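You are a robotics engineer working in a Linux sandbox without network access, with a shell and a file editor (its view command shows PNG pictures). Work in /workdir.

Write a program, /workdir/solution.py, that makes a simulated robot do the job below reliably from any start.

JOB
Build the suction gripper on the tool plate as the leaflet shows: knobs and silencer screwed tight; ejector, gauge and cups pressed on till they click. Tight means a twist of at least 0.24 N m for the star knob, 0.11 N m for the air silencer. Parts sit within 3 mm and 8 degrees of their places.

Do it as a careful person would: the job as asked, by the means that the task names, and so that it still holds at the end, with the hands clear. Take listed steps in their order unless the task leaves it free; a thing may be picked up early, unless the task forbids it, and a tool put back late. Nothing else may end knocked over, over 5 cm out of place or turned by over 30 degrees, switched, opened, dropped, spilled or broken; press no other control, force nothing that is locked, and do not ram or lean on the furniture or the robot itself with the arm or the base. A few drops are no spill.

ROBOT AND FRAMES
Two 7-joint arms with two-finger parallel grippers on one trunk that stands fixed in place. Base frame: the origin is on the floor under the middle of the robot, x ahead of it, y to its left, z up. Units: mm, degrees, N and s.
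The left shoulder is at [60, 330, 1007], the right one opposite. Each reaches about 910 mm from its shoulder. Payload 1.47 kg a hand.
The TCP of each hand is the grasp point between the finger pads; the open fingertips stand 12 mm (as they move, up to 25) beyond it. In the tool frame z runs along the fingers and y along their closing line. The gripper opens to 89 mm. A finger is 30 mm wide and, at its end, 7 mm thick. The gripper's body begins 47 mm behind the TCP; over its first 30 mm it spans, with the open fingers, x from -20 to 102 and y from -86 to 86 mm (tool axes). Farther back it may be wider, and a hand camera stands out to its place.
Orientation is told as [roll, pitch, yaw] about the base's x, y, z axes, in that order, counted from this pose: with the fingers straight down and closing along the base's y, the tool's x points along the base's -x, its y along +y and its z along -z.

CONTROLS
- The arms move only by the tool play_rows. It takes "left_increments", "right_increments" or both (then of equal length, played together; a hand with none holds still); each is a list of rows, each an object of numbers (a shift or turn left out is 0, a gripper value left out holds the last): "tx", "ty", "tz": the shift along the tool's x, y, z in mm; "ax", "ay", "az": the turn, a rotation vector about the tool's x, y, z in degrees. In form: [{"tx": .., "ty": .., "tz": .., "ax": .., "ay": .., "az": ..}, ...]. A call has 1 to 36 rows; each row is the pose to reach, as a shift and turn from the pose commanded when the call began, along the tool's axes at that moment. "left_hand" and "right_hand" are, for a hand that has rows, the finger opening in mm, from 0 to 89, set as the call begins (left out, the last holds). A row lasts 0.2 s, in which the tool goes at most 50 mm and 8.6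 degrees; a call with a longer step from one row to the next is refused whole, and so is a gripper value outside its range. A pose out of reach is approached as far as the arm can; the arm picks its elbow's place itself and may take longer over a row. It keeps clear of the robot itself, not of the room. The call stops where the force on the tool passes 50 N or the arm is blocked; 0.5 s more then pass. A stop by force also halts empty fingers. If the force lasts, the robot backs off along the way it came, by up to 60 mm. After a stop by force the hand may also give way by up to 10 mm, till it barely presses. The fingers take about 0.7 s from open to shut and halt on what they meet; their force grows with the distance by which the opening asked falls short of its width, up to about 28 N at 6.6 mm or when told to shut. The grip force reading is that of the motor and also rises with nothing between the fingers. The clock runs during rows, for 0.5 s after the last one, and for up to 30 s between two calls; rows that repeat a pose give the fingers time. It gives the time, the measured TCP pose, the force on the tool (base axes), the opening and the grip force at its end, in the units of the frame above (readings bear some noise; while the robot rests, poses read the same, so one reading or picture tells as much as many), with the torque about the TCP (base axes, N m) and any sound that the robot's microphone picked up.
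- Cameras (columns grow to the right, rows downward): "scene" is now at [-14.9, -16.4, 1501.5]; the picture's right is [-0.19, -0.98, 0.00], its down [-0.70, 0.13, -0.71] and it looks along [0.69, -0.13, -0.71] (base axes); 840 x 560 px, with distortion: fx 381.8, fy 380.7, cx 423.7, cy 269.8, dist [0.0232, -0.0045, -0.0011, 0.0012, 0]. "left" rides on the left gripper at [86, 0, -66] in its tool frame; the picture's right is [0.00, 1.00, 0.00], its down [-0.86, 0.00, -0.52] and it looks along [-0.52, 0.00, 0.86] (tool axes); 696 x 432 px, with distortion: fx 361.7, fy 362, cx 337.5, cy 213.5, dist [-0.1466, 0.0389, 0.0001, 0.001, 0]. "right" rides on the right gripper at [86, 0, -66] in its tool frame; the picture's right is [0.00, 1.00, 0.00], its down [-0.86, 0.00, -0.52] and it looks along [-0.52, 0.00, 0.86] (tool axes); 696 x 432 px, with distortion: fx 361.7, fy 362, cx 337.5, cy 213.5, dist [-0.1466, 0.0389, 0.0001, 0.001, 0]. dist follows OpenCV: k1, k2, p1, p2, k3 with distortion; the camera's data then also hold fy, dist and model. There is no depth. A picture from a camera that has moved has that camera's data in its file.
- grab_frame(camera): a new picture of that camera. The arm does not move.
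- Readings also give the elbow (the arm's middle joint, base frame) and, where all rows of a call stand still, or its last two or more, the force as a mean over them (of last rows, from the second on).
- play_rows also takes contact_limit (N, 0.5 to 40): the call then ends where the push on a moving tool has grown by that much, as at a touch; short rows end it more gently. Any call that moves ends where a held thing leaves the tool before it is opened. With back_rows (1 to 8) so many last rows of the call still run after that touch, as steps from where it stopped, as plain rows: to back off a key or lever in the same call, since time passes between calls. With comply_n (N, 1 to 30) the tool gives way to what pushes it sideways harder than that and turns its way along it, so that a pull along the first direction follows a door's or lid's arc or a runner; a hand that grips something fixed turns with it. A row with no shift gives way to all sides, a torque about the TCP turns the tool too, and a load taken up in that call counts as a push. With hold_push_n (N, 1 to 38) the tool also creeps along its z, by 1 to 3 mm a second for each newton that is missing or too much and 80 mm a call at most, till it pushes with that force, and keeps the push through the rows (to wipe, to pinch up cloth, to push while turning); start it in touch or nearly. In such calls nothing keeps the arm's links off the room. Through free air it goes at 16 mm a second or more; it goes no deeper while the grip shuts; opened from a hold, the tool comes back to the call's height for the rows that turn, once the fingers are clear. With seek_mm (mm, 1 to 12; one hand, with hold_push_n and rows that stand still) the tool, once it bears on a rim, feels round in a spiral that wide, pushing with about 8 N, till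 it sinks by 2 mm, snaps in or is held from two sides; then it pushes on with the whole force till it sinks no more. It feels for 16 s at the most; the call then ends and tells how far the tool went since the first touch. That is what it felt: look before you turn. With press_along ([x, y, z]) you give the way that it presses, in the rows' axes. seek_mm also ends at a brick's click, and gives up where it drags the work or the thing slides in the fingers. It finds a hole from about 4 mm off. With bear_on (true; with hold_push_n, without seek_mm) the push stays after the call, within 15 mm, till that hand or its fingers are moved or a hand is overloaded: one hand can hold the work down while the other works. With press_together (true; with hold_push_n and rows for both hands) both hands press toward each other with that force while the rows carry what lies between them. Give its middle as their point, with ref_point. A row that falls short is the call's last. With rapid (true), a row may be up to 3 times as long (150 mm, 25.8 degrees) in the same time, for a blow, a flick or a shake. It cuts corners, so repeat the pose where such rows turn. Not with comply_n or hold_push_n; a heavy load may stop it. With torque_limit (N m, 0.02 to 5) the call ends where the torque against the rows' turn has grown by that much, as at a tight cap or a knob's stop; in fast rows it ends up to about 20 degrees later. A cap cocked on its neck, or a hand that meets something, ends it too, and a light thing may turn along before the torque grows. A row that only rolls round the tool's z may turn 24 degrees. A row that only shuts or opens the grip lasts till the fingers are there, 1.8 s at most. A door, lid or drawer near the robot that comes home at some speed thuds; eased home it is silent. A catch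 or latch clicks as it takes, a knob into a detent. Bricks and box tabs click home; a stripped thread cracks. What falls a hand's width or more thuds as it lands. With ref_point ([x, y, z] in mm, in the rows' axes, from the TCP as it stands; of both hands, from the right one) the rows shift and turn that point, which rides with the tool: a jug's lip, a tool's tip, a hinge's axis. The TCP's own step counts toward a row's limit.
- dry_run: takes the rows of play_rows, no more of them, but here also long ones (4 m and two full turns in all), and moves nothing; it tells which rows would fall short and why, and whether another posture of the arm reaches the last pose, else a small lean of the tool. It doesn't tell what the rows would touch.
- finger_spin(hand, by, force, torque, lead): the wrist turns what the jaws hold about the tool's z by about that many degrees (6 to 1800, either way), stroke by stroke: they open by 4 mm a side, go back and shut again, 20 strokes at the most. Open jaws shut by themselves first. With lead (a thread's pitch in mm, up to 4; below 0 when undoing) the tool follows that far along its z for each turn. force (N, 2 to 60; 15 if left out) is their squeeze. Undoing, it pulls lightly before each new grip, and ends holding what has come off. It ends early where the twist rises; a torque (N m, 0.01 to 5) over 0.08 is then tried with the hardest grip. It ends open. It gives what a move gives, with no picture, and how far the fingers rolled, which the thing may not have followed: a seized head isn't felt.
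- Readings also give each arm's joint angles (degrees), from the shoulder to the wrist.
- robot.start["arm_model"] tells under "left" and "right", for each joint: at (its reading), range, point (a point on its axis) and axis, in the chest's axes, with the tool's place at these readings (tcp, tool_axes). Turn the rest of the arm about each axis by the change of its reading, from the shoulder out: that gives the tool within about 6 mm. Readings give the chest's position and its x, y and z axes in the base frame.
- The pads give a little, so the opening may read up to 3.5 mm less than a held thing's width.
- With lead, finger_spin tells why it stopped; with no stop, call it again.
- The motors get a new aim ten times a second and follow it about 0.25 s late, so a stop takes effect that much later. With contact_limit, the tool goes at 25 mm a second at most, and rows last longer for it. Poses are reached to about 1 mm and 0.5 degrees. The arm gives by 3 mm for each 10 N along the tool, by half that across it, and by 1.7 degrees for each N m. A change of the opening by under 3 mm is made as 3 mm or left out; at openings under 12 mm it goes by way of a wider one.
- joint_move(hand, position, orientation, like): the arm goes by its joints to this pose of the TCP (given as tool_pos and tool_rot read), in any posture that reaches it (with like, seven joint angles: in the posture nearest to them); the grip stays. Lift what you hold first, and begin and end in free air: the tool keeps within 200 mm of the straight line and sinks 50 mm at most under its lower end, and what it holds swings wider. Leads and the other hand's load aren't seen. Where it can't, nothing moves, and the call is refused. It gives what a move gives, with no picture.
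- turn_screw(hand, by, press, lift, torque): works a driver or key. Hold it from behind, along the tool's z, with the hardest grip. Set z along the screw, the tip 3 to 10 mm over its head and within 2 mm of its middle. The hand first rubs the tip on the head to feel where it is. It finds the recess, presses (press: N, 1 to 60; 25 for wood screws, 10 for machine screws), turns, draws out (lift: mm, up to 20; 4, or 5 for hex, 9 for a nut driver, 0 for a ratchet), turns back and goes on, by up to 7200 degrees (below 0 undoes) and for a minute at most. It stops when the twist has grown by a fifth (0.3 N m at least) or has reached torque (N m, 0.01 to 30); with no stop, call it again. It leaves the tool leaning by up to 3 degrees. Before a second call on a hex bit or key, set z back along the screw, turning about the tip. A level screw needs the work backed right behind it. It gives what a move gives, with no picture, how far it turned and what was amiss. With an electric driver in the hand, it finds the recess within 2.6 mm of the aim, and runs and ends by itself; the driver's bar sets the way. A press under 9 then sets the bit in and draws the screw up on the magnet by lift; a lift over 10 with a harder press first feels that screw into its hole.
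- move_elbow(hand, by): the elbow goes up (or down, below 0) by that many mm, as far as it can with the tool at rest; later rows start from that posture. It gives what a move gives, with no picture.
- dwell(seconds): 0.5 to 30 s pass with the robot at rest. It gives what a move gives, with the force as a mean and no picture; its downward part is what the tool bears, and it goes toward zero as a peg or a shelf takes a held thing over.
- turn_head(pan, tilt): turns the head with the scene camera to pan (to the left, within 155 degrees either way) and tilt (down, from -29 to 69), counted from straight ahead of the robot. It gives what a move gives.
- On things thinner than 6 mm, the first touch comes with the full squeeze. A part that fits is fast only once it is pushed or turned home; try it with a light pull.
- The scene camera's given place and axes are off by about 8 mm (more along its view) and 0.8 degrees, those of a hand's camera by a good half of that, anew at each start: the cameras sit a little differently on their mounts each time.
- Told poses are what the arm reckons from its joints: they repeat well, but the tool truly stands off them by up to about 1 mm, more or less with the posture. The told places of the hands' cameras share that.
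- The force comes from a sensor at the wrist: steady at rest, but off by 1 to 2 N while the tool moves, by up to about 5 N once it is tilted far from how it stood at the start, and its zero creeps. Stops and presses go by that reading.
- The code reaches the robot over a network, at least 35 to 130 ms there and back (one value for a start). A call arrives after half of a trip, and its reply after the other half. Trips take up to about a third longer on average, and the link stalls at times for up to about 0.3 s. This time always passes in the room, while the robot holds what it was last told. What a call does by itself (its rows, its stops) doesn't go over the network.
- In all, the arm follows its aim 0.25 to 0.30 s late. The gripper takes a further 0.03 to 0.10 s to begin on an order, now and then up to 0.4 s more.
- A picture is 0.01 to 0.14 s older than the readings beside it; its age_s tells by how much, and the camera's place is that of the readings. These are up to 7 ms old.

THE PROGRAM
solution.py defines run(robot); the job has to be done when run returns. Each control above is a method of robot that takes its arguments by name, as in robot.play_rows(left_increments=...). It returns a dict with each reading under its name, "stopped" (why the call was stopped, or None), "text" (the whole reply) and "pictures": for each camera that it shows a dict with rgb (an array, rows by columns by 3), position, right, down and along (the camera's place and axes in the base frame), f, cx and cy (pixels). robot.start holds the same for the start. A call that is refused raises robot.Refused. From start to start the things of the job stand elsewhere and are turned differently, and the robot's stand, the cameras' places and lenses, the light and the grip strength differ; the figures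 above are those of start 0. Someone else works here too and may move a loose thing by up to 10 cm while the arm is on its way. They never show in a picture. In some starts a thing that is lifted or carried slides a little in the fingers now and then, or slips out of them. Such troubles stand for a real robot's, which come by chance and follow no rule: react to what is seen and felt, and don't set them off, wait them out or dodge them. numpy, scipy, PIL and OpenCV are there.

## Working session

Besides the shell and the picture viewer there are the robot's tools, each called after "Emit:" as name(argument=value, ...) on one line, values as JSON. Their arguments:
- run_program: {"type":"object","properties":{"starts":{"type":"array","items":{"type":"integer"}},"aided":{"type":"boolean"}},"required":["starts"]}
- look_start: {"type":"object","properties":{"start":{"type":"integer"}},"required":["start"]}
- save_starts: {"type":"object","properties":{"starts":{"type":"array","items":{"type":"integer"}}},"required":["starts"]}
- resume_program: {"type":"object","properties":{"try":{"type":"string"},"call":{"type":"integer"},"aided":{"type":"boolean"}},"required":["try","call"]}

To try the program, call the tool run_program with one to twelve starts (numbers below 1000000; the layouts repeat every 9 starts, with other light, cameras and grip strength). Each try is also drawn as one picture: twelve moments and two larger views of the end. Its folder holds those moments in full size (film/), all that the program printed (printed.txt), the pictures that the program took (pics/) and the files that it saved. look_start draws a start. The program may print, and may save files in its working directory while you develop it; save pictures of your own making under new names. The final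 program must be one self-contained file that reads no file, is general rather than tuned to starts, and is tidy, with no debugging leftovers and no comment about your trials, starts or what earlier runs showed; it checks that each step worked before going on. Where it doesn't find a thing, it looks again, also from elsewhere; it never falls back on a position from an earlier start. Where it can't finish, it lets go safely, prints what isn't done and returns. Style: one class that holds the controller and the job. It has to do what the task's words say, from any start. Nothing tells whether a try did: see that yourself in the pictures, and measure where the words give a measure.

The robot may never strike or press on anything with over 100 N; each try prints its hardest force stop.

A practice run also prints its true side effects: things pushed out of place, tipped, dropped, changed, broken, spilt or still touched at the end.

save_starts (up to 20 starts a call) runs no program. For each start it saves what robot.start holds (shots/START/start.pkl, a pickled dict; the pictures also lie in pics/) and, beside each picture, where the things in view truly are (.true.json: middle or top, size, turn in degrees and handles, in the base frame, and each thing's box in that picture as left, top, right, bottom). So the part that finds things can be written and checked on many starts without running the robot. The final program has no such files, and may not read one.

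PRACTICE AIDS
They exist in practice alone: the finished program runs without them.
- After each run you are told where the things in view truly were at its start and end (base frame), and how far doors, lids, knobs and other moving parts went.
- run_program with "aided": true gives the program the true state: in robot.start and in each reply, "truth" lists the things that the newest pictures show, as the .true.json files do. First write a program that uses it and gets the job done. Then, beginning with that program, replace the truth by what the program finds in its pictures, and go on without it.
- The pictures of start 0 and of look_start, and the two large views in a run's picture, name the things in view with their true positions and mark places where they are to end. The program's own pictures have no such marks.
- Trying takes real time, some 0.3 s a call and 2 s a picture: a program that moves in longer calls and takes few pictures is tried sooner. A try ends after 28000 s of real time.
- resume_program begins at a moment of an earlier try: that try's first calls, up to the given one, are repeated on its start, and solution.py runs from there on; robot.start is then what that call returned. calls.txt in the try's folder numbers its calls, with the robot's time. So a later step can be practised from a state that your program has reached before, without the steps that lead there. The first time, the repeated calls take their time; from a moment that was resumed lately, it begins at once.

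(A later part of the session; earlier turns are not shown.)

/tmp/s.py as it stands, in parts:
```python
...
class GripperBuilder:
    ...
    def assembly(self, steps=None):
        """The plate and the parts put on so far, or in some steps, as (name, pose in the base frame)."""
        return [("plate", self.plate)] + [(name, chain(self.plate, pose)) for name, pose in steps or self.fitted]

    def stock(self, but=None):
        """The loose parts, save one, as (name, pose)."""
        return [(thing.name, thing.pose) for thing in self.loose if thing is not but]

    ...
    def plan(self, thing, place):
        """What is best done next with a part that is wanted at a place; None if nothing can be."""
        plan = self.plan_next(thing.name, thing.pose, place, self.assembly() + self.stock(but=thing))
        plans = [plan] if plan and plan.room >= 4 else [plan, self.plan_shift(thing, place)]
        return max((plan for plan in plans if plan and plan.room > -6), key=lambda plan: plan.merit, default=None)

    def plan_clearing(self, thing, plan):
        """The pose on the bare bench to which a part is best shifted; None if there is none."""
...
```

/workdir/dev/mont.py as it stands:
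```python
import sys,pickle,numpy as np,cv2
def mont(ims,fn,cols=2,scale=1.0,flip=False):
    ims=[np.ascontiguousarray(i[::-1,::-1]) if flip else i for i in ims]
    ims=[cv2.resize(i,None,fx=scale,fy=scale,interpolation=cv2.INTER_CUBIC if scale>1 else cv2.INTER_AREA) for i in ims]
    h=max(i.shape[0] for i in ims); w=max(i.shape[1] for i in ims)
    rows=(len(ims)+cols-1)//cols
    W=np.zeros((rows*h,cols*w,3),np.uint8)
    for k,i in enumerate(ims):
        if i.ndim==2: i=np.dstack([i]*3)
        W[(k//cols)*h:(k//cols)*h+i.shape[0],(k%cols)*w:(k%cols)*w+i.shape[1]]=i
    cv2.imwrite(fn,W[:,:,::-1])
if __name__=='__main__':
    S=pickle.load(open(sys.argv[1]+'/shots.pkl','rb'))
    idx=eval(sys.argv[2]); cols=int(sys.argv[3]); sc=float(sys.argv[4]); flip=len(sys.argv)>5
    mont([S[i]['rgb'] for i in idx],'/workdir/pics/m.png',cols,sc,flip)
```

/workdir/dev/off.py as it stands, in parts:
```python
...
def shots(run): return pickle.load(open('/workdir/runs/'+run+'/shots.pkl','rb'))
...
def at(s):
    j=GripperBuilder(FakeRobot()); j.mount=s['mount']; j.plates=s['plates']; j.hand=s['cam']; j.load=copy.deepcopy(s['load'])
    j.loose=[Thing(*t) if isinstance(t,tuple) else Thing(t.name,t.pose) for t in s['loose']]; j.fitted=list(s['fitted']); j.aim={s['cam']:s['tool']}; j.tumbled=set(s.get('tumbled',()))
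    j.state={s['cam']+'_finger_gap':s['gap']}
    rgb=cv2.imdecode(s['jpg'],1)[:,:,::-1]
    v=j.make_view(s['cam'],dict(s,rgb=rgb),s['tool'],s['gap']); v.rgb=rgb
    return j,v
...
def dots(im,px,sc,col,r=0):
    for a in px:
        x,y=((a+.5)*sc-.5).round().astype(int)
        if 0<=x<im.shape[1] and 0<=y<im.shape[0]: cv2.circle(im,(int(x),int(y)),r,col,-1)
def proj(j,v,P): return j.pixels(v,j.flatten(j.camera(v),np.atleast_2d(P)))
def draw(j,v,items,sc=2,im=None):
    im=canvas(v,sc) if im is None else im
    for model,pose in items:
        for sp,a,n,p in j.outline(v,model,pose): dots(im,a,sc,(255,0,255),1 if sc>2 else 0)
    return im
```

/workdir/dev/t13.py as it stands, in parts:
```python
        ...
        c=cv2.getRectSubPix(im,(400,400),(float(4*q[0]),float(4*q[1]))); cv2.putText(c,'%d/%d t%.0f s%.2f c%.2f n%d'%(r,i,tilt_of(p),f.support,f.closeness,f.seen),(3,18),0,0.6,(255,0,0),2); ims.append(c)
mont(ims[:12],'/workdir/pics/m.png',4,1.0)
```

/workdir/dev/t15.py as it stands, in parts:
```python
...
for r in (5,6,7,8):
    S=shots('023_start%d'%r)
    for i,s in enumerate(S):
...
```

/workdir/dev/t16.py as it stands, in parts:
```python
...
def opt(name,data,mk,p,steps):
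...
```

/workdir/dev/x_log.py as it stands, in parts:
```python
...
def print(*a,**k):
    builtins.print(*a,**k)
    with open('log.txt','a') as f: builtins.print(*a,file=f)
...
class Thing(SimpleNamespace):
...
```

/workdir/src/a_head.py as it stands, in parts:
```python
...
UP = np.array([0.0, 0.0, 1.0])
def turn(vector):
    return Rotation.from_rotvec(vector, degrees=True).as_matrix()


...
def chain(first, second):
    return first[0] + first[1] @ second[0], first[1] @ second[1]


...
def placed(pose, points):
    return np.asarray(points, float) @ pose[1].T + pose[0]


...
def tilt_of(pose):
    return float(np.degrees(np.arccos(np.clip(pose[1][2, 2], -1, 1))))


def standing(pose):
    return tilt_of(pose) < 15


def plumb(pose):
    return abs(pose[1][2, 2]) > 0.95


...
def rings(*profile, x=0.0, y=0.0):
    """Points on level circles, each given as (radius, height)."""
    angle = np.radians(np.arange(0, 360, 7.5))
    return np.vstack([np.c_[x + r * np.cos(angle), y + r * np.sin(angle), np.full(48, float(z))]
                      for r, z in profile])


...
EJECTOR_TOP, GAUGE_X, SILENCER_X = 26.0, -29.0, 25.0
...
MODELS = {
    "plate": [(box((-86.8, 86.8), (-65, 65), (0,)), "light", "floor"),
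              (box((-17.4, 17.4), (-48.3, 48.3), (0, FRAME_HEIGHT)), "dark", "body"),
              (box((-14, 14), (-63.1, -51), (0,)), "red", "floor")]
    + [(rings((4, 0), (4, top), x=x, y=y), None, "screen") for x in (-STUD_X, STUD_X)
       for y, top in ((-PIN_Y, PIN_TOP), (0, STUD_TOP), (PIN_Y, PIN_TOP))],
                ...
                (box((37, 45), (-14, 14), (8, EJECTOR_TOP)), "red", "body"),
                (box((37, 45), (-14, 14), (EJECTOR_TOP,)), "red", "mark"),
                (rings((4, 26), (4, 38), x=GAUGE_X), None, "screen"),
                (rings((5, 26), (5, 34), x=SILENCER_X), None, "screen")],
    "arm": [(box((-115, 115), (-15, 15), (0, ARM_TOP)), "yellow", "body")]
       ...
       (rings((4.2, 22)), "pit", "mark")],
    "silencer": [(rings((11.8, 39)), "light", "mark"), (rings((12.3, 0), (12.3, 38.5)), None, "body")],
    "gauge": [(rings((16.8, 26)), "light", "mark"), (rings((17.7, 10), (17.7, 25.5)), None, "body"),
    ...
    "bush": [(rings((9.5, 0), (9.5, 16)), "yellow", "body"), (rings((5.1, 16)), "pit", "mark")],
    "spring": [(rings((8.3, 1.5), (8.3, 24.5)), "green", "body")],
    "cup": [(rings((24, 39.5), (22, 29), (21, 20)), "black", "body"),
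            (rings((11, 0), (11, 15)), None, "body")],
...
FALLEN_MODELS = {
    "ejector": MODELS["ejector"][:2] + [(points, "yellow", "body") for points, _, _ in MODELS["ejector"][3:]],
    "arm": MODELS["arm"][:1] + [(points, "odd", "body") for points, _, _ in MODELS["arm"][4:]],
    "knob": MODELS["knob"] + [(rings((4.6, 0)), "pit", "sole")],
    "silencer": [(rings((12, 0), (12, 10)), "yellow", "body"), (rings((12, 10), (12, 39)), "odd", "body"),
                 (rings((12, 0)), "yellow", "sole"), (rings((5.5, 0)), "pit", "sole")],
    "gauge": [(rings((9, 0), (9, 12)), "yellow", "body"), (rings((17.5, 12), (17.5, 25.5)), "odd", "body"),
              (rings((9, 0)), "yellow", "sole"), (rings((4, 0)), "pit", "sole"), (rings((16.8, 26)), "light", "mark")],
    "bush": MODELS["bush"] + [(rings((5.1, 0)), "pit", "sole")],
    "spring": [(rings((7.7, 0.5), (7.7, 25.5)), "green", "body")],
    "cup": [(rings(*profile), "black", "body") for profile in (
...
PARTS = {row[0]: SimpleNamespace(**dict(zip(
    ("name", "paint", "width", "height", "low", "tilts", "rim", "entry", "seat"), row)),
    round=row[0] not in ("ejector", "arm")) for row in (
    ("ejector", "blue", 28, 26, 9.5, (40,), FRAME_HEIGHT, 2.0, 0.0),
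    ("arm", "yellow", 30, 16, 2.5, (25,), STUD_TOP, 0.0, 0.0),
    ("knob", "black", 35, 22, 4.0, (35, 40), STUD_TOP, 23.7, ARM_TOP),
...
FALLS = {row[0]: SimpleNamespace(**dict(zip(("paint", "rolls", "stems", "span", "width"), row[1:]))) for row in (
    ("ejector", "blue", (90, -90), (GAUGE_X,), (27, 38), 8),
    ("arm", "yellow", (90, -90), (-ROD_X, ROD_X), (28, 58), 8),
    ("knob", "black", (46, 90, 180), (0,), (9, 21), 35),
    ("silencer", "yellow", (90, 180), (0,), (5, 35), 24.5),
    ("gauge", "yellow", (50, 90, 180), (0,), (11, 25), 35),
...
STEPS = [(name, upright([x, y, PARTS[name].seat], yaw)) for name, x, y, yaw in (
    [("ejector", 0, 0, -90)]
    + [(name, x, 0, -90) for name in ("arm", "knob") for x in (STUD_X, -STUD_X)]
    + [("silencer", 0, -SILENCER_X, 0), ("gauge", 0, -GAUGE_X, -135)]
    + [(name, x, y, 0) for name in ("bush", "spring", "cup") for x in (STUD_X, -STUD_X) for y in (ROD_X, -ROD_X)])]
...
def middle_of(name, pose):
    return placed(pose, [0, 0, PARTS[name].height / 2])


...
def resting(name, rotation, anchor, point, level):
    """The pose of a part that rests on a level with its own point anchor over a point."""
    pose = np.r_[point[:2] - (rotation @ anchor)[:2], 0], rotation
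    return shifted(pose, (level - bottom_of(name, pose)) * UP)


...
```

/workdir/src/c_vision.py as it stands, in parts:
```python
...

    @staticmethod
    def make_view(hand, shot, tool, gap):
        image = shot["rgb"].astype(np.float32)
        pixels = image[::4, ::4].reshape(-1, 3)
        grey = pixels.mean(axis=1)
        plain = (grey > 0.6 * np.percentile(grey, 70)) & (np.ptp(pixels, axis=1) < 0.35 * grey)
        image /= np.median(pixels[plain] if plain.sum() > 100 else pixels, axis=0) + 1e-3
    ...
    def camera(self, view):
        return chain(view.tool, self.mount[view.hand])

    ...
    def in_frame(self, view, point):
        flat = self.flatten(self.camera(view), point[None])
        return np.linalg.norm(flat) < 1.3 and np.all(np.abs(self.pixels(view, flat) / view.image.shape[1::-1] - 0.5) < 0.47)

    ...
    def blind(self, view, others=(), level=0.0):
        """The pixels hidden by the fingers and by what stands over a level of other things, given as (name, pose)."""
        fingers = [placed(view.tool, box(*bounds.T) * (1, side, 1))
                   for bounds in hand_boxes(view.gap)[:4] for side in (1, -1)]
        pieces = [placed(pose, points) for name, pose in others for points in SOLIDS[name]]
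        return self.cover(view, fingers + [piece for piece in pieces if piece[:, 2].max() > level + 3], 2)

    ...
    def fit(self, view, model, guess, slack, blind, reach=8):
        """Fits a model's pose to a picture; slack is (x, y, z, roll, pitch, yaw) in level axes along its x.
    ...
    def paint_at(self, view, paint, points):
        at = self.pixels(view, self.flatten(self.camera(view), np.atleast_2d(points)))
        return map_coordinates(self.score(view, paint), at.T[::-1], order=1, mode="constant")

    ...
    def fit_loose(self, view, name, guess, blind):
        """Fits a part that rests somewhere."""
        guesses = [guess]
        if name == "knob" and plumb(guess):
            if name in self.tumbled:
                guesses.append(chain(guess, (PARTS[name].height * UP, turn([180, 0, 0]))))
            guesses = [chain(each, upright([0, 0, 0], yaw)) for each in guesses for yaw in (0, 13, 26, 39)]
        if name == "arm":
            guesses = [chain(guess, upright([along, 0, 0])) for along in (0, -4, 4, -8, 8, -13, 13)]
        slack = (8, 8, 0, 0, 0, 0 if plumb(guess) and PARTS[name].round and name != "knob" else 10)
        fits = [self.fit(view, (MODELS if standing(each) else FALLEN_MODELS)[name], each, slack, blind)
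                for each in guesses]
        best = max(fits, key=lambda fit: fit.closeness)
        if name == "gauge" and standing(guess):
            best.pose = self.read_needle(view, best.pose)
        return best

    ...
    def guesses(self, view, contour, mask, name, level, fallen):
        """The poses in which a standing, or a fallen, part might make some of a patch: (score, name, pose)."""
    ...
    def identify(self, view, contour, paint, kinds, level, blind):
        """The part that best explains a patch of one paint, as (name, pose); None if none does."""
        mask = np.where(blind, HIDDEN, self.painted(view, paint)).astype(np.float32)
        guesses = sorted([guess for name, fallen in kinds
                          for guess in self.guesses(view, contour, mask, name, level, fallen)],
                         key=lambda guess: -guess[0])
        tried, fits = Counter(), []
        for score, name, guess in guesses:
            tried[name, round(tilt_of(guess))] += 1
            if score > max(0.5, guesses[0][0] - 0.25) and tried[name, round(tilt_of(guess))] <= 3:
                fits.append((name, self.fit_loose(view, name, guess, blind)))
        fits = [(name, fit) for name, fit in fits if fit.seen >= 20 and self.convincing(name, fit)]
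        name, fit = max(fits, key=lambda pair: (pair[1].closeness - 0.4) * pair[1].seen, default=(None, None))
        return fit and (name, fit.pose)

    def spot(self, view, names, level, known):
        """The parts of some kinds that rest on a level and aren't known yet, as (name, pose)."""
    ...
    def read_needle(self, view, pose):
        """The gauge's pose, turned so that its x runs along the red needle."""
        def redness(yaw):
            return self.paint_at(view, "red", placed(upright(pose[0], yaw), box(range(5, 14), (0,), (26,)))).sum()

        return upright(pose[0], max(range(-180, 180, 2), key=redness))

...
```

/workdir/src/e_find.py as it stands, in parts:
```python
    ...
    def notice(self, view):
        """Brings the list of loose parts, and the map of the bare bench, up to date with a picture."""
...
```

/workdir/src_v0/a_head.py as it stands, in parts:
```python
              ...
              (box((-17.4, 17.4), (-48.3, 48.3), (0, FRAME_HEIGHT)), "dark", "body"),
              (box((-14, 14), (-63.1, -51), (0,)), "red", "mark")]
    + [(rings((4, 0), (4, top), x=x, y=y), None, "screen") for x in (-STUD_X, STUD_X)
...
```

```bash
cd /workdir; sed -i 's/rings((8.3, 1.5), (8.3, 24.5))/rings((8, 1.5), (8, 24.5))/; s/rings((7.7, 0.5), (7.7, 25.5))/rings((7.3, 0.5), (7.3, 25.5))/; s/"cup": \[(rings((24, 39.5), (22, 29)/"cup": [(rings((23.85, 39.5), (22, 29)/' src/a_head.py; cd dev; cat > t17.py <<'EOF'
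from off import *
ims=[]
for r,i in eval(sys.argv[1]):
    s=shots('023_start%d'%r)[i]; j,v=at(s); j.loose=[]; j.load=None; j.tumbled={'gauge','silencer','ejector','knob','arm'}
    j.fitted=[x for x in STEPS if x[0] in('bush','spring','cup')]; j.assembly=lambda steps=None:[('plate',j.plate)]
    t=time.process_time(); j.notice(v); t=time.process_time()-t
    im=draw(j,v,[((MODELS if standing(t.pose) else FALLEN_MODELS)[t.name],t.pose) for t in j.loose],2)
    for th in j.loose:
        q=2*proj(j,v,middle_of(th.name,th.pose))[0]; cv2.putText(im,'%s%.0f'%(th.name[:3],tilt_of(th.pose)),(int(q[0])+20,int(q[1])-25),0,0.9,(255,0,0),2)
    cv2.putText(im,'%d/%d %.1fs'%(r,i,t),(303,28),0,0.9,(255,0,0),2); ims.append(im[:700,250:1150])
mont(ims,'/workdir/pics/m.png',3,0.65)
EOF
grep -h "LANDED" ../runs/023_start?/log.txt ../runs/023_start?/printed.txt 2>/dev/null | grep -E "gauge|silencer|ejector|arm" | cut -c1-120
```

```text
  97   127    LANDED? #30 gauge
 117   153    LANDED? #35 silencer
 151   198    LANDED? #42 ejector
 185   239    LANDED #49 arm h 110 off [ 2.2 -1.2] z 778.0 tilt 0
 100   135    LANDED? #32 gauge
 122   161    LANDED? #37 silencer
 144   192    LANDED? #42 ejector
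 166   218    LANDED #47 arm h 55 off [ 1.4 -1.1] z 778.0 tilt 0
  96   125    LANDED? #29 gauge
 118   155    LANDED? #34 silencer
 176   244    LANDED #55 arm h 55 off [ 0.2 -0.6] z 778.0 tilt 0
 183   264    LANDED? #54 silencer
 205   295    LANDED? #59 ejector
 227   322    LANDED #64 arm h 55 off [ 3.4 -4.4] z 778.0 tilt 0
```

```bash
cd /workdir/dev; python3 t17.py "[(5,30),(5,35),(5,42),(6,32),(6,37),(6,42),(7,29),(7,34),(8,54),(8,59),(6,43),(7,35)]"
```

```text
(no output)
```

View /workdir/pics/m.png

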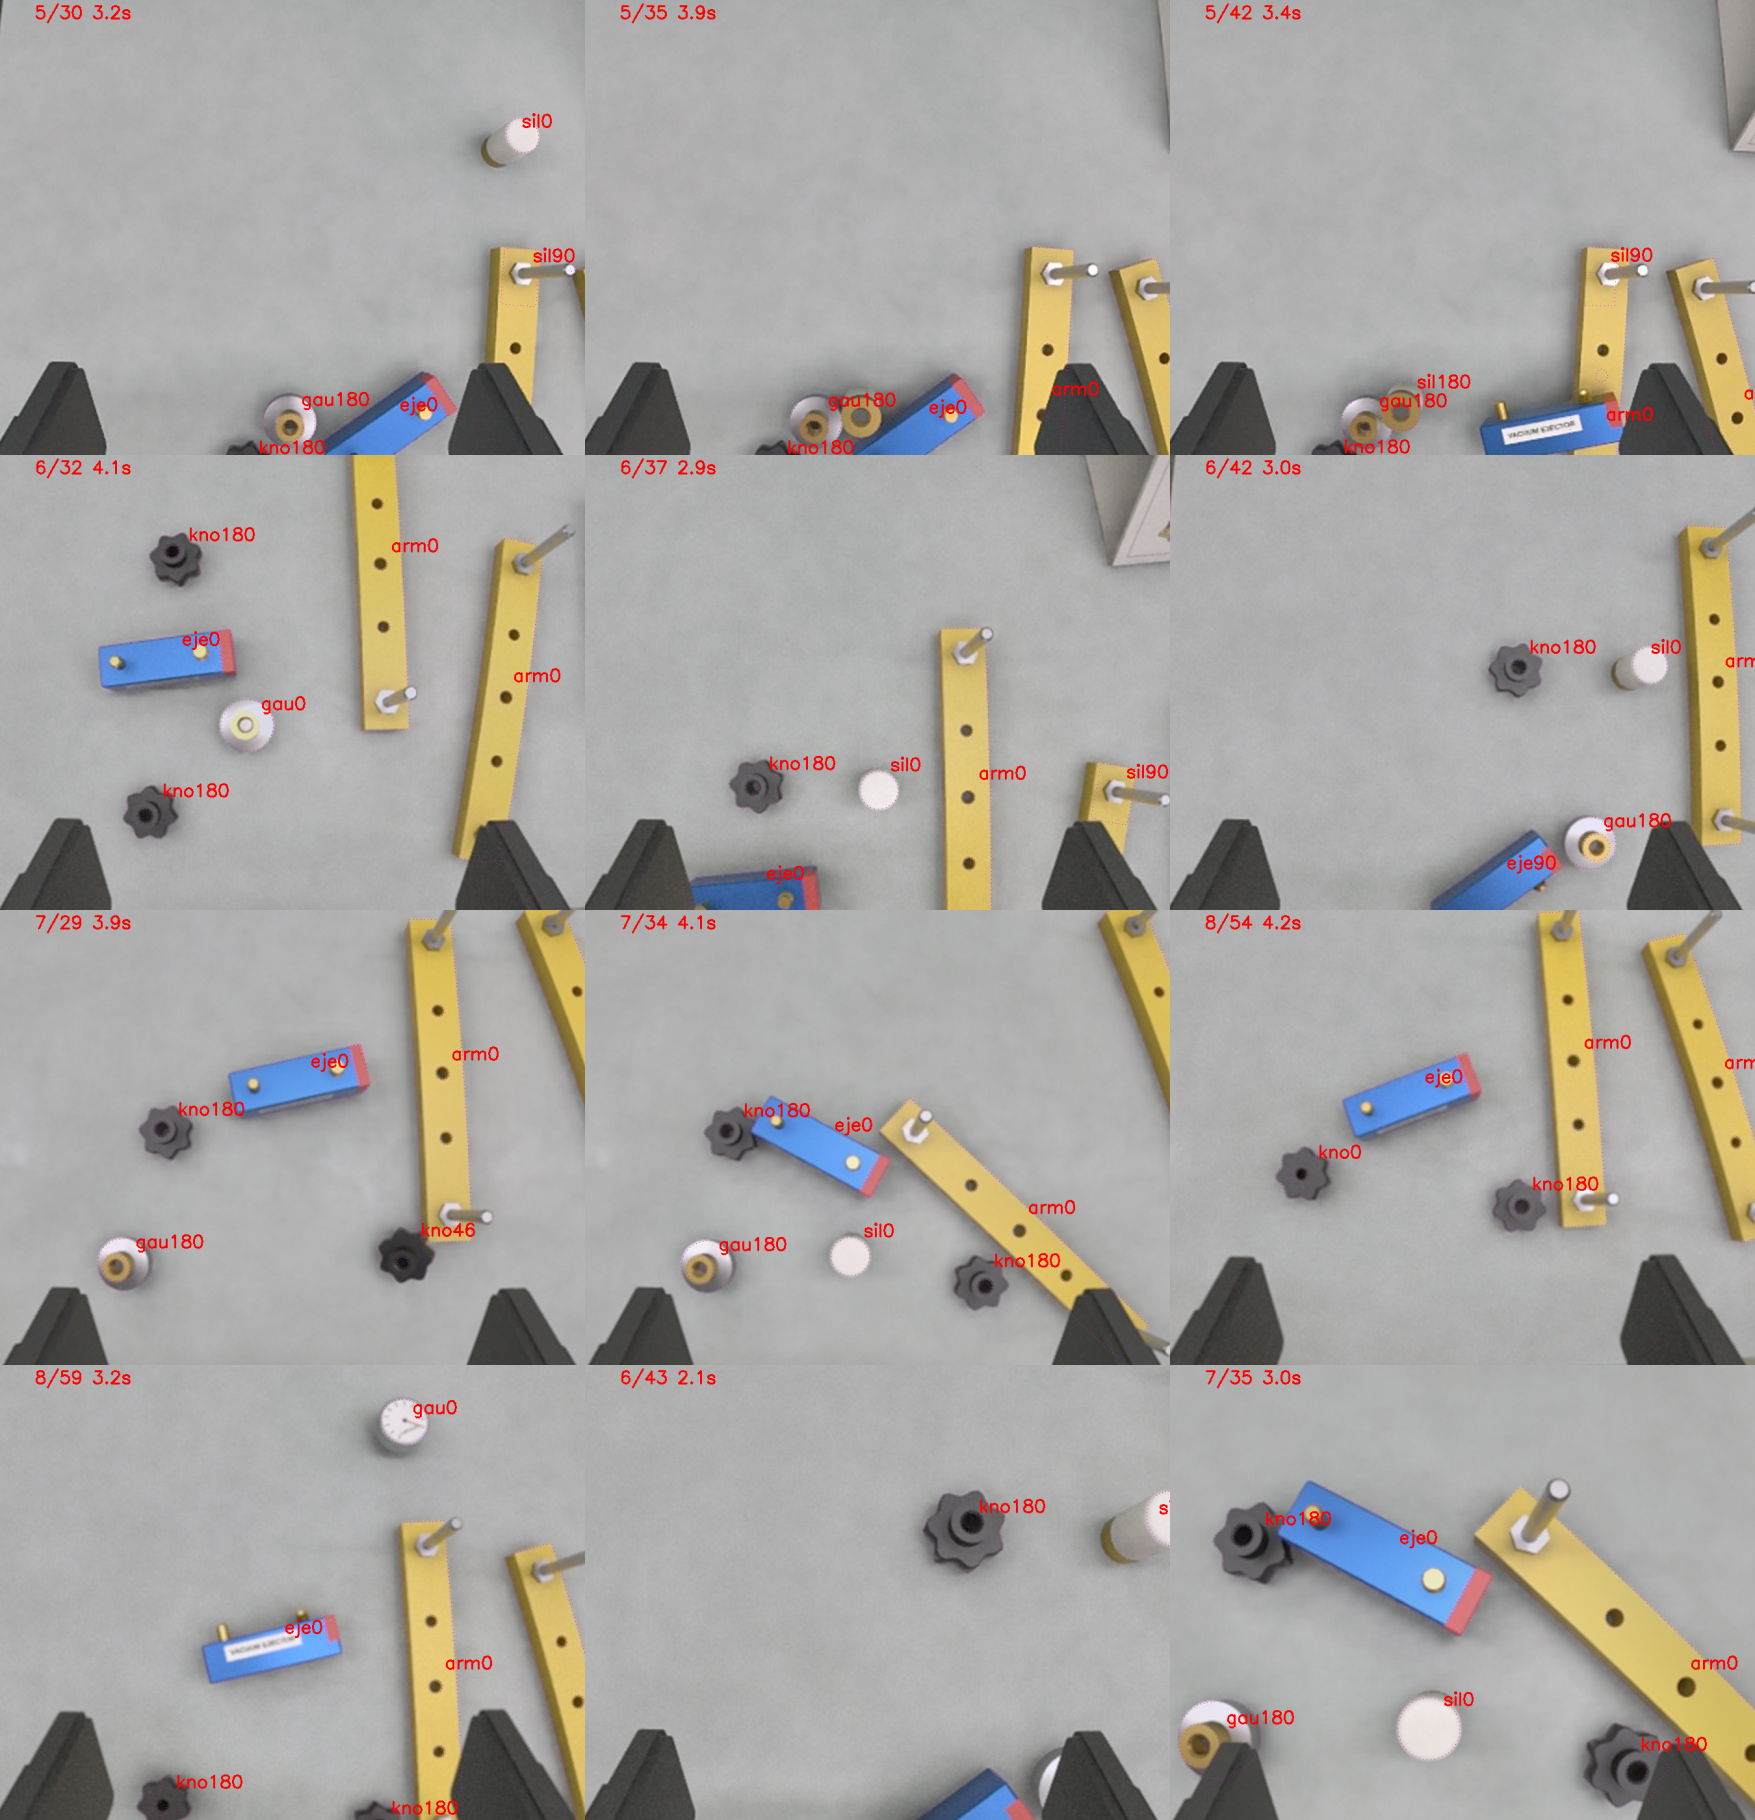

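```bash
cd /workdir; python3 - <<'EOF'
def sub(f,a,b):
    s=open(f).read(); assert s.count(a)==1,(f,a,s.count(a)); open(f,'w').write(s.replace(a,b))
A='src/a_head.py';C='src/c_vision.py'
sub(C,'''        if name == "knob" and plumb(guess):
            if name in self.tumbled:
                guesses.append(chain(guess, (PARTS[name].height * UP, turn([180, 0, 0]))))
''','''        if name in self.tumbled and plumb(guess) and 180 in FALLS[name].rolls:
            guesses.append(chain(guess, (PARTS[name].height * UP, turn([180, 0, 0]))))
        if name == "knob" and plumb(guess):
''')
sub(C,'''        best = max(fits, key=lambda fit: fit.closeness)
        if name == "gauge" and standing(guess):''','''        best = max(fits, key=self.evidence)
        if name == "gauge" and standing(best.pose):''')
sub(C,'key=lambda pair: (pair[1].closeness - 0.4) * pair[1].seen','key=lambda pair: self.evidence(pair[1])')
sub(C,'''    @staticmethod
    def convincing''','''    @staticmethod
    def evidence(fit):
        return (fit.closeness - 0.4) * fit.seen

    @staticmethod
    def convincing''')
sub(C,'round(tilt_of(guess))] <= 3','round(tilt_of(guess))] <= 4')
sub(A,'''                (rings((4, 26), (4, 38), x=GAUGE_X), None, "screen"),
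                (rings((5, 26), (5, 34), x=SILENCER_X), None, "screen")],''','''                (rings((4, 26), (4, 38), x=GAUGE_X), "yellow", "body"), (rings((4, 38), x=GAUGE_X), "yellow", "mark"),
                (rings((5, 26), (5, 34), x=SILENCER_X), "yellow", "body"),
                (rings((5, 34), x=SILENCER_X), "yellow", "mark")],''')
sub(A,'''MODELS["ejector"][:2] + [(points, "yellow", "body") for points, _, _ in MODELS["ejector"][3:]],''','''MODELS["ejector"],''')
EOF
cd dev; cat > t18.py <<'EOF'
from off import *
ims=[]
for r,i in eval(sys.argv[1]):
    s=shots(r)[i]; j,v=at(s); j.load=None; j.tumbled={sys.argv[2]}; n=sys.argv[2]; j.loose=[t for t in j.loose if t.name!=n]; j.fitted=[]
    F=[]; f0=j.fit_loose
    def fl(*a):
        f=f0(*a); F.append(f); return f
    j.fit_loose=fl; out=j.spot(v,[n],j.bench,j.assembly()+j.stock())
    print(r,i,[(round(tilt_of(f.pose)),round(f.support,2),round(f.closeness,2),f.seen) for f in sorted(F,key=j.evidence,reverse=True)[:5]])
    if not F: continue
    f=max(F,key=j.evidence); p=f.pose
    im=draw(j,v,[((MODELS if standing(p) else FALLEN_MODELS)[n],p)],3); q=proj(j,v,middle_of(n,p))[0]
    c=cv2.getRectSubPix(im,(520,420),(float(3*q[0]),float(3*q[1]))); cv2.putText(c,'%s/%d t%.0f s%.2f c%.2f n%d'%(r[-1],i,tilt_of(p),f.support,f.closeness,f.seen),(3,18),0,0.6,(255,0,0),2); ims.append(c)
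mont(ims[:12],'/workdir/pics/m.png',3,1.0)
EOF
python3 t18.py "[('023_start6',32),('023_start6',42),('023_start8',59)]" gauge; python3 t18.py "[('023_start8',59),('023_start8',60),('023_start6',42),('023_start6',47),('023_start5',42),('023_start5',43),('023_start7',35),('023_start6',32),('022_start2',17)]" ejector
```

```text
023_start6 32 [(0, np.float64(0.93), np.float64(0.67), 41)]
023_start6 42 [(0, np.float64(0.94), np.float64(0.81), 36)]
023_start8 59 [(0, np.float64(1.0), np.float64(0.85), 40), (0, np.float64(0.34), np.float64(0.29), 41)]
023_start8 59 [(90, np.float64(0.91), np.float64(0.76), 103), (90, np.float64(0.74), np.float64(0.61), 100), (0, np.float64(0.66), np.float64(0.51), 141), (90, np.float64(0.68), np.float64(0.55), 101), (90, np.float64(0.65), np.float64(0.54), 101)]
023_start8 60 [(90, np.float64(0.9), np.float64(0.8), 157), (90, np.float64(0.73), np.float64(0.63), 182), (90, np.float64(0.68), np.float64(0.57), 180), (90, np.float64(0.67), np.float64(0.56), 157), (0, np.float64(0.41), np.float64(0.27), 218)]
023_start6 42 [(90, np.float64(0.67), np.float64(0.63), 91), (90, np.float64(0.65), np.float64(0.55), 91), (90, np.float64(0.46), np.float64(0.36), 80), (0, np.float64(0.38), np.float64(0.37), 128), (90, np.float64(0.4), np.float64(0.33), 84)]
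023_start6 47 [(90, np.float64(0.88), np.float64(0.69), 105), (90, np.float64(0.59), np.float64(0.53), 109), (90, np.float64(0.59), np.float64(0.51), 104), (90, np.float64(0.58), np.float64(0.48), 106), (0, np.float64(0.42), np.float64(0.39), 148)]
023_start5 42 []
023_start5 43 []
023_start7 35 [(0, np.float64(0.81), np.float64(0.7), 191), (90, np.float64(0.71), np.float64(0.59), 138), (90, np.float64(0.73), np.float64(0.6), 130), (90, np.float64(0.73), np.float64(0.57), 137), (90, np.float64(0.67), np.float64(0.52), 133)]
023_start6 32 [(0, np.float64(0.74), np.float64(0.6), 144), (90, np.float64(0.59), np.float64(0.51), 102), (90, np.float64(0.53), np.float64(0.45), 103), (90, np.float64(0.43), np.float64(0.41), 103), (90, np.float64(0.39), np.float64(0.39), 104)]
022_start2 17 [(0, np.float64(0.96), np.float64(0.72), 280), (90, np.float64(0.5), np.float64(0.46), 207), (0, np.float64(0.6), np.float64(0.44), 290), (90, np.float64(0.49), np.float64(0.45), 207), (90, np.float64(0.44), np.float64(0.43), 206)]
```

View /workdir/pics/m.png

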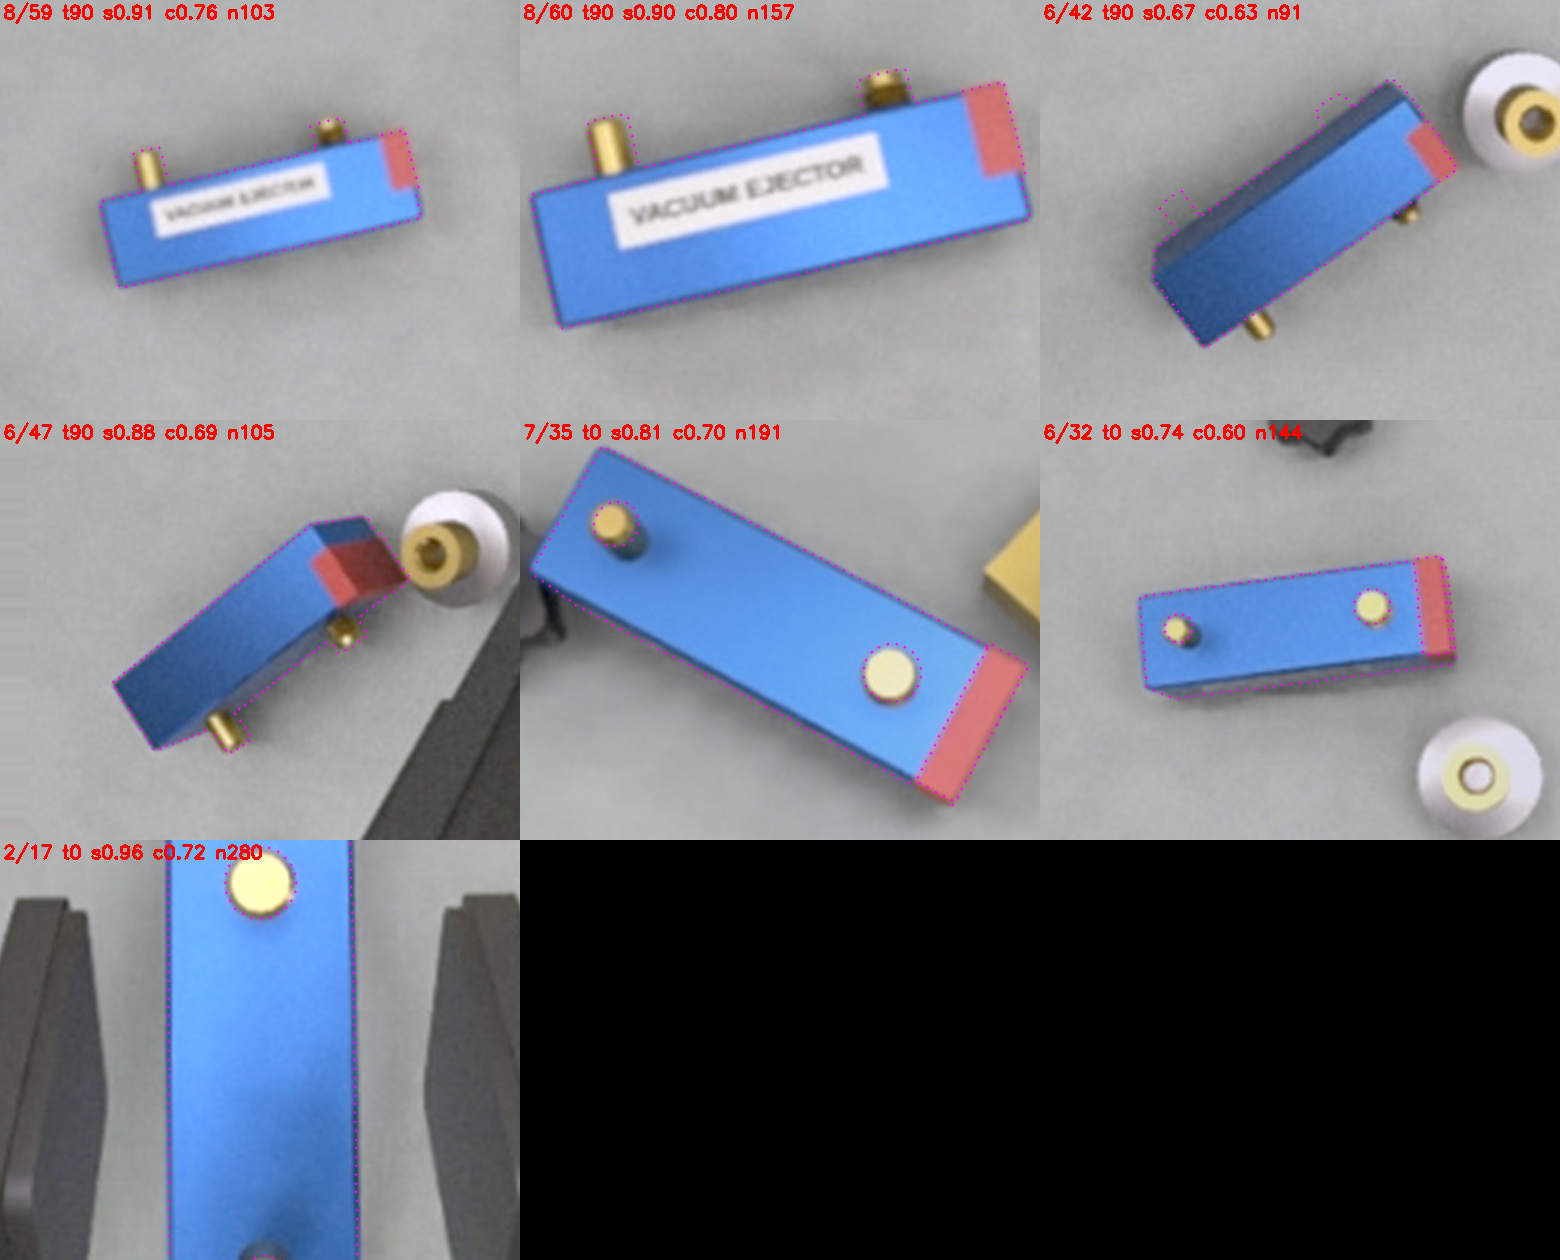

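```bash
cd /workdir; python3 - <<'EOF'
def sub(f,a,b):
    s=open(f).read(); assert s.count(a)==1,(f,a,s.count(a)); open(f,'w').write(s.replace(a,b))
A='src/a_head.py';C='src/c_vision.py'
sub(C,'if name in self.tumbled and plumb(guess) and 180 in FALLS[name].rolls:','if name in self.tumbled and (180 in FALLS[name].rolls if plumb(guess) else round(tilt_of(guess)) == 90):')
sub(A,'''                (rings((4, 26), (4, 38), x=GAUGE_X), "yellow", "body"), (rings((4, 38), x=GAUGE_X), "yellow", "mark"),
                (rings((5, 26), (5, 34), x=SILENCER_X), "yellow", "body"),
                (rings((5, 34), x=SILENCER_X), "yellow", "mark")],''',''']
    + [piece for x, r, top in ((GAUGE_X, 3.4, 38), (SILENCER_X, 4.5, 34))
       for piece in ((rings((r, EJECTOR_TOP), (r, top), x=x), "yellow", "body"), (rings((r, top), x=x), "yellow", "mark"))],''')
sub(A,'''"red", "mark"),
]''','''"red", "mark")]''')
EOF
cd dev; cat > t19.py <<'EOF'
from off import *
ims=[]
for r,i in [(6,32),(6,42),(6,33),(5,36),(5,31),(7,30),(6,48),(7,35)]:
    s=shots('023_start%d'%r)[i]; j,v=at(s); j.load=None; n='gauge'; j.tumbled={n}; j.loose=[t for t in j.loose if t.name!=n]; j.fitted=[]
    out=j.spot(v,[n],j.bench,j.assembly()+j.stock())
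    if not out: print(r,i,'none'); continue
    p=out[0][1]; print(r,i,[round(tilt_of(q)) for _,q in out])
    if standing(p): p=chain(p,(26*UP,turn([180,0,0])))
    f=j.fit(v,FALLEN_MODELS[n],p,(8,8,0,0,0,0),j.blind(v)); p=f.pose
    im=draw(j,v,[(FALLEN_MODELS[n],p)],4); q=proj(j,v,middle_of(n,p))[0]
    dots(im,f.found[:,3:5],4,(0,0,255),1)
    c=cv2.getRectSubPix(im,(400,400),(float(4*q[0]),float(4*q[1]))); cv2.putText(c,'%s/%d t%.0f s%.2f c%.2f n%d'%(r,i,tilt_of(p),f.support,f.closeness,f.seen),(3,18),0,0.6,(255,0,0),2); ims.append(c)
mont(ims[:12],'/workdir/pics/m.png',4,1.0)
EOF
python3 t19.py
```

```text
6 32 [0]
6 42 [0]
6 33 [0]
5 36 none
5 31 none
7 30 none
6 48 none
7 35 none
```

View /workdir/pics/m.png

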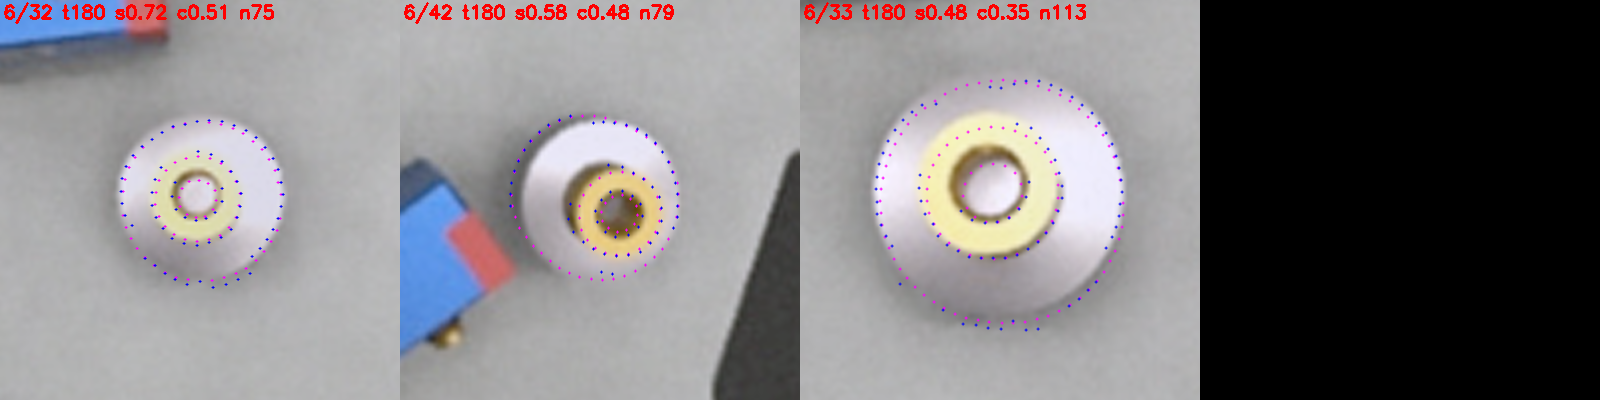

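```bash
cd /workdir/dev; cat > t20.py <<'EOF'
from off import *
exec(open('t16.py').read().split("R=['023")[0].split('from off import *')[1])
def gat(name,items):
    data=[]
    for r,lo,hi,xy in items:
        S=shots('023_start%d'%r)
        for i in range(lo,hi):
            s=S[i]
            if s['cam']!='left' or s['load']: continue
            j,v=at(s); g=(np.array([*xy,j.bench+PARTS[name].height]),turn([180,0,0])); c=middle_of(name,g); sight=j.camera(v)[0]-c
            if not j.in_frame(v,c) or np.linalg.norm(sight[:2])>0.6*sight[2]: continue
            b=j.blind(v); f=j.fit(v,FALLEN_MODELS[name],g,(8,8,0,0,0,0),b)
            if f.seen>60 and f.support>0.42: data.append((j,v,b,f.pose))
    return data
def where(r,i,name):
    j,v=at(shots('023_start%d'%r)[i]); j.loose=[]; j.load=None; j.tumbled={'gauge','silencer'}
    out=j.spot(v,['gauge','silencer'],j.bench,j.assembly()); print(r,i,[(n,p[0].round(),round(tilt_of(p))) for n,p in out])
    return next(p[0][:2] for n,p in out if n==name and plumb(p))
G=gat('gauge',[(5,30,44,where(5,30,'gauge')),(6,32,44,where(6,32,'gauge')),(7,29,37,where(7,29,'gauge'))])
opt('gauge',G,lambda r,l,R,z,h:[(rings((r,0),(r,l)),'yellow','body'),(rings((R,l),(R,z)),'odd','body'),(rings((r,0)),'yellow','sole'),(rings((h,0)),'pit','sole')],(9.5,11,17.7,25.5,4.5),(.2,1,.2,2,.25))
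G=gat('silencer',[(5,42,52,where(5,42,'silencer'))])
opt('sil',G,lambda r,l,R,z,h:[(rings((r,0),(r,l)),'yellow','body'),(rings((R,l),(R,z)),'odd','body'),(rings((r,0)),'yellow','sole'),(rings((h,0)),'pit','sole')],(12,10,12,39,5.5),(.2,1,.2,2,.25))
EOF
python3 t20.py
```

```text
5 30 [('silencer', array([869., 245., 740.]), 0), ('gauge', array([676., 400., 766.]), 180), ('silencer', array([795., 234., 753.]), 90)]
6 32 [('gauge', array([619., 311., 740.]), 0), ('silencer', array([749., 119., 752.]), 90), ('gauge', array([624., 233., 758.]), 90)]
7 29 [('gauge', array([563., 459., 765.]), 180), ('gauge', array([634., 106., 757.]), 90), ('silencer', array([805., 249., 752.]), 90)]
gauge 16 0.61 -> 0.67 [ 9.9 12.  17.9 23.5  4.5]
5 42 [('gauge', array([675., 404., 766.]), 180), ('silencer', array([691., 378., 779.]), 180)]
sil 2 0.50 -> 0.69 [12.6 10.  12.  39.   6. ]
```

```bash
cd /workdir; python3 - <<'EOF'
def sub(f,a,b):
    s=open(f).read(); assert s.count(a)==1,(f,a,s.count(a)); open(f,'w').write(s.replace(a,b))
A='src/a_head.py';C='src/c_vision.py'
sub(A,'''[(rings((9, 0), (9, 12)), "yellow", "body"), (rings((17.5, 12), (17.5, 25.5)), "odd", "body"),
              (rings((9, 0)), "yellow", "sole"), (rings((4, 0)), "pit", "sole"),''','''[(rings((9.9, 0), (9.9, 12)), "yellow", "body"), (rings((17.9, 12), (17.9, 25)), "odd", "body"),
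              (rings((9.9, 0)), "yellow", "sole"), (rings((4.6, 0)), "pit", "sole"),''')
sub(A,'''[(rings((12, 0), (12, 10)), "yellow", "body"), (rings((12, 10), (12, 39)), "odd", "body"),
                 (rings((12, 0)), "yellow", "sole"), (rings((5.5, 0)), "pit", "sole")]''','''[(rings((12.4, 0), (12.4, 10)), "yellow", "body"), (rings((12, 10), (12, 39)), "odd", "body"),
                 (rings((12.4, 0)), "yellow", "sole"), (rings((6, 0)), "pit", "sole")]''')
sub(C,'''        if name == "gauge" and standing(best.pose):
            best.pose = self.read_needle(view, best.pose)
''','''        if name == "gauge" and standing(best.pose):
            if self.paint_at(view, "yellow", placed(best.pose, rings((7.5, 26)))).mean() > 0.1:
                return fits[-1 if standing(guess) else 0]    # its brass stem points up
            best.pose = self.read_needle(view, best.pose)
''')
EOF
cd dev; cat > t21.py <<'EOF'
from off import *
s=shots('022_start2')[15]; j,v=at(s); j.notice(v); j.bare[:]=True
base=list(j.loose)
for name in PARTS:
    for roll in FALLS[name].rolls:
        res=[]; t0=time.process_time()
        for xy in ((600,250),(760,330),(840,300),(700,110),(560,20)):
            for yaw in range(0,360,60):
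                if roll==180 and yaw: continue
                pose=resting(name,turn(yaw*UP)@turn([roll,0,0]),PARTS[name].height/2*UP,np.r_[xy,0.],j.bench)
                th=Thing(name,pose); j.loose=[th]
                place=next(p for n,p in j.assembly(STEPS) if n==name)
                p=j.plan(th,place)
                if p is None: res.append('-'); continue
                c={'tip':'T','shift':'s'}[p.purpose]
                if c=='s':
                    j.hand=p.hand; g=j.plan_clearing(th,p)
                    if g is None: c='x'
                    else:
                        q=j.plan(Thing(name,g),place) if not j.loose.clear() else 0
                        c='S' if q and q.purpose=='tip' else 's'
                res.append(c)
            res.append(' ')
        print('%9s %4d'%(name,roll),''.join(res),'%.1fs'%(time.process_time()-t0),flush=True)
EOF
timeout 570 python3 t21.py
```

```text
  ejector   90 TTTTTT S-SS-S S--S-- S-SS-S T-STTT  0.8s
  ejector  -90 TTTTTT S-SS-S S--S-- T-SS-S TTTS-T  0.8s
      arm   90 TTTTTT S-SS-S S--S-- S-TT-S TTTTTT  0.9s
      arm  -90 TTTTTT S-SS-S S--S-- T-SS-T TTTTTT  0.9s
     knob   46 TTTTTT -SS-SS -SS-SS TTSTSS TTTTTT  0.7s
     knob   90 TTTTTT SSSSSS SSSSSS SSSSSS TSSTSS  1.3s
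     knob  180 T S S S T  1.1s
 silencer   90 TTTTTT SSSSSS SSSSSS SSSSSS TSTTSS  1.4s
 silencer  180 T S S S T  2.3s
    gauge   50 TTTTTT -SS-SS -SS-SS TTSTSS TTTTTT  0.7s
    gauge   90 TTTTTT SSSSSS SSSSSS SSSSSS TSSTSS  1.3s
    gauge  180 T S S S T  2.4s
     bush   90 SssTTT SssSSS SssSSS SsSSSS SsSTST  6.7s
   spring   90 TTTTTT SSSSSS SSSSSS SSSSSS TSTTSS  1.1s
      cup   62 TTTTTT -SS-SS -SS-SS TTSTSS TTTTTT  0.7s
      cup   87 TTTTTT SSSSSS SSSSSS TSSTSS TTTTTT  1.0s
      cup  180 T S S S T  2.3s
```

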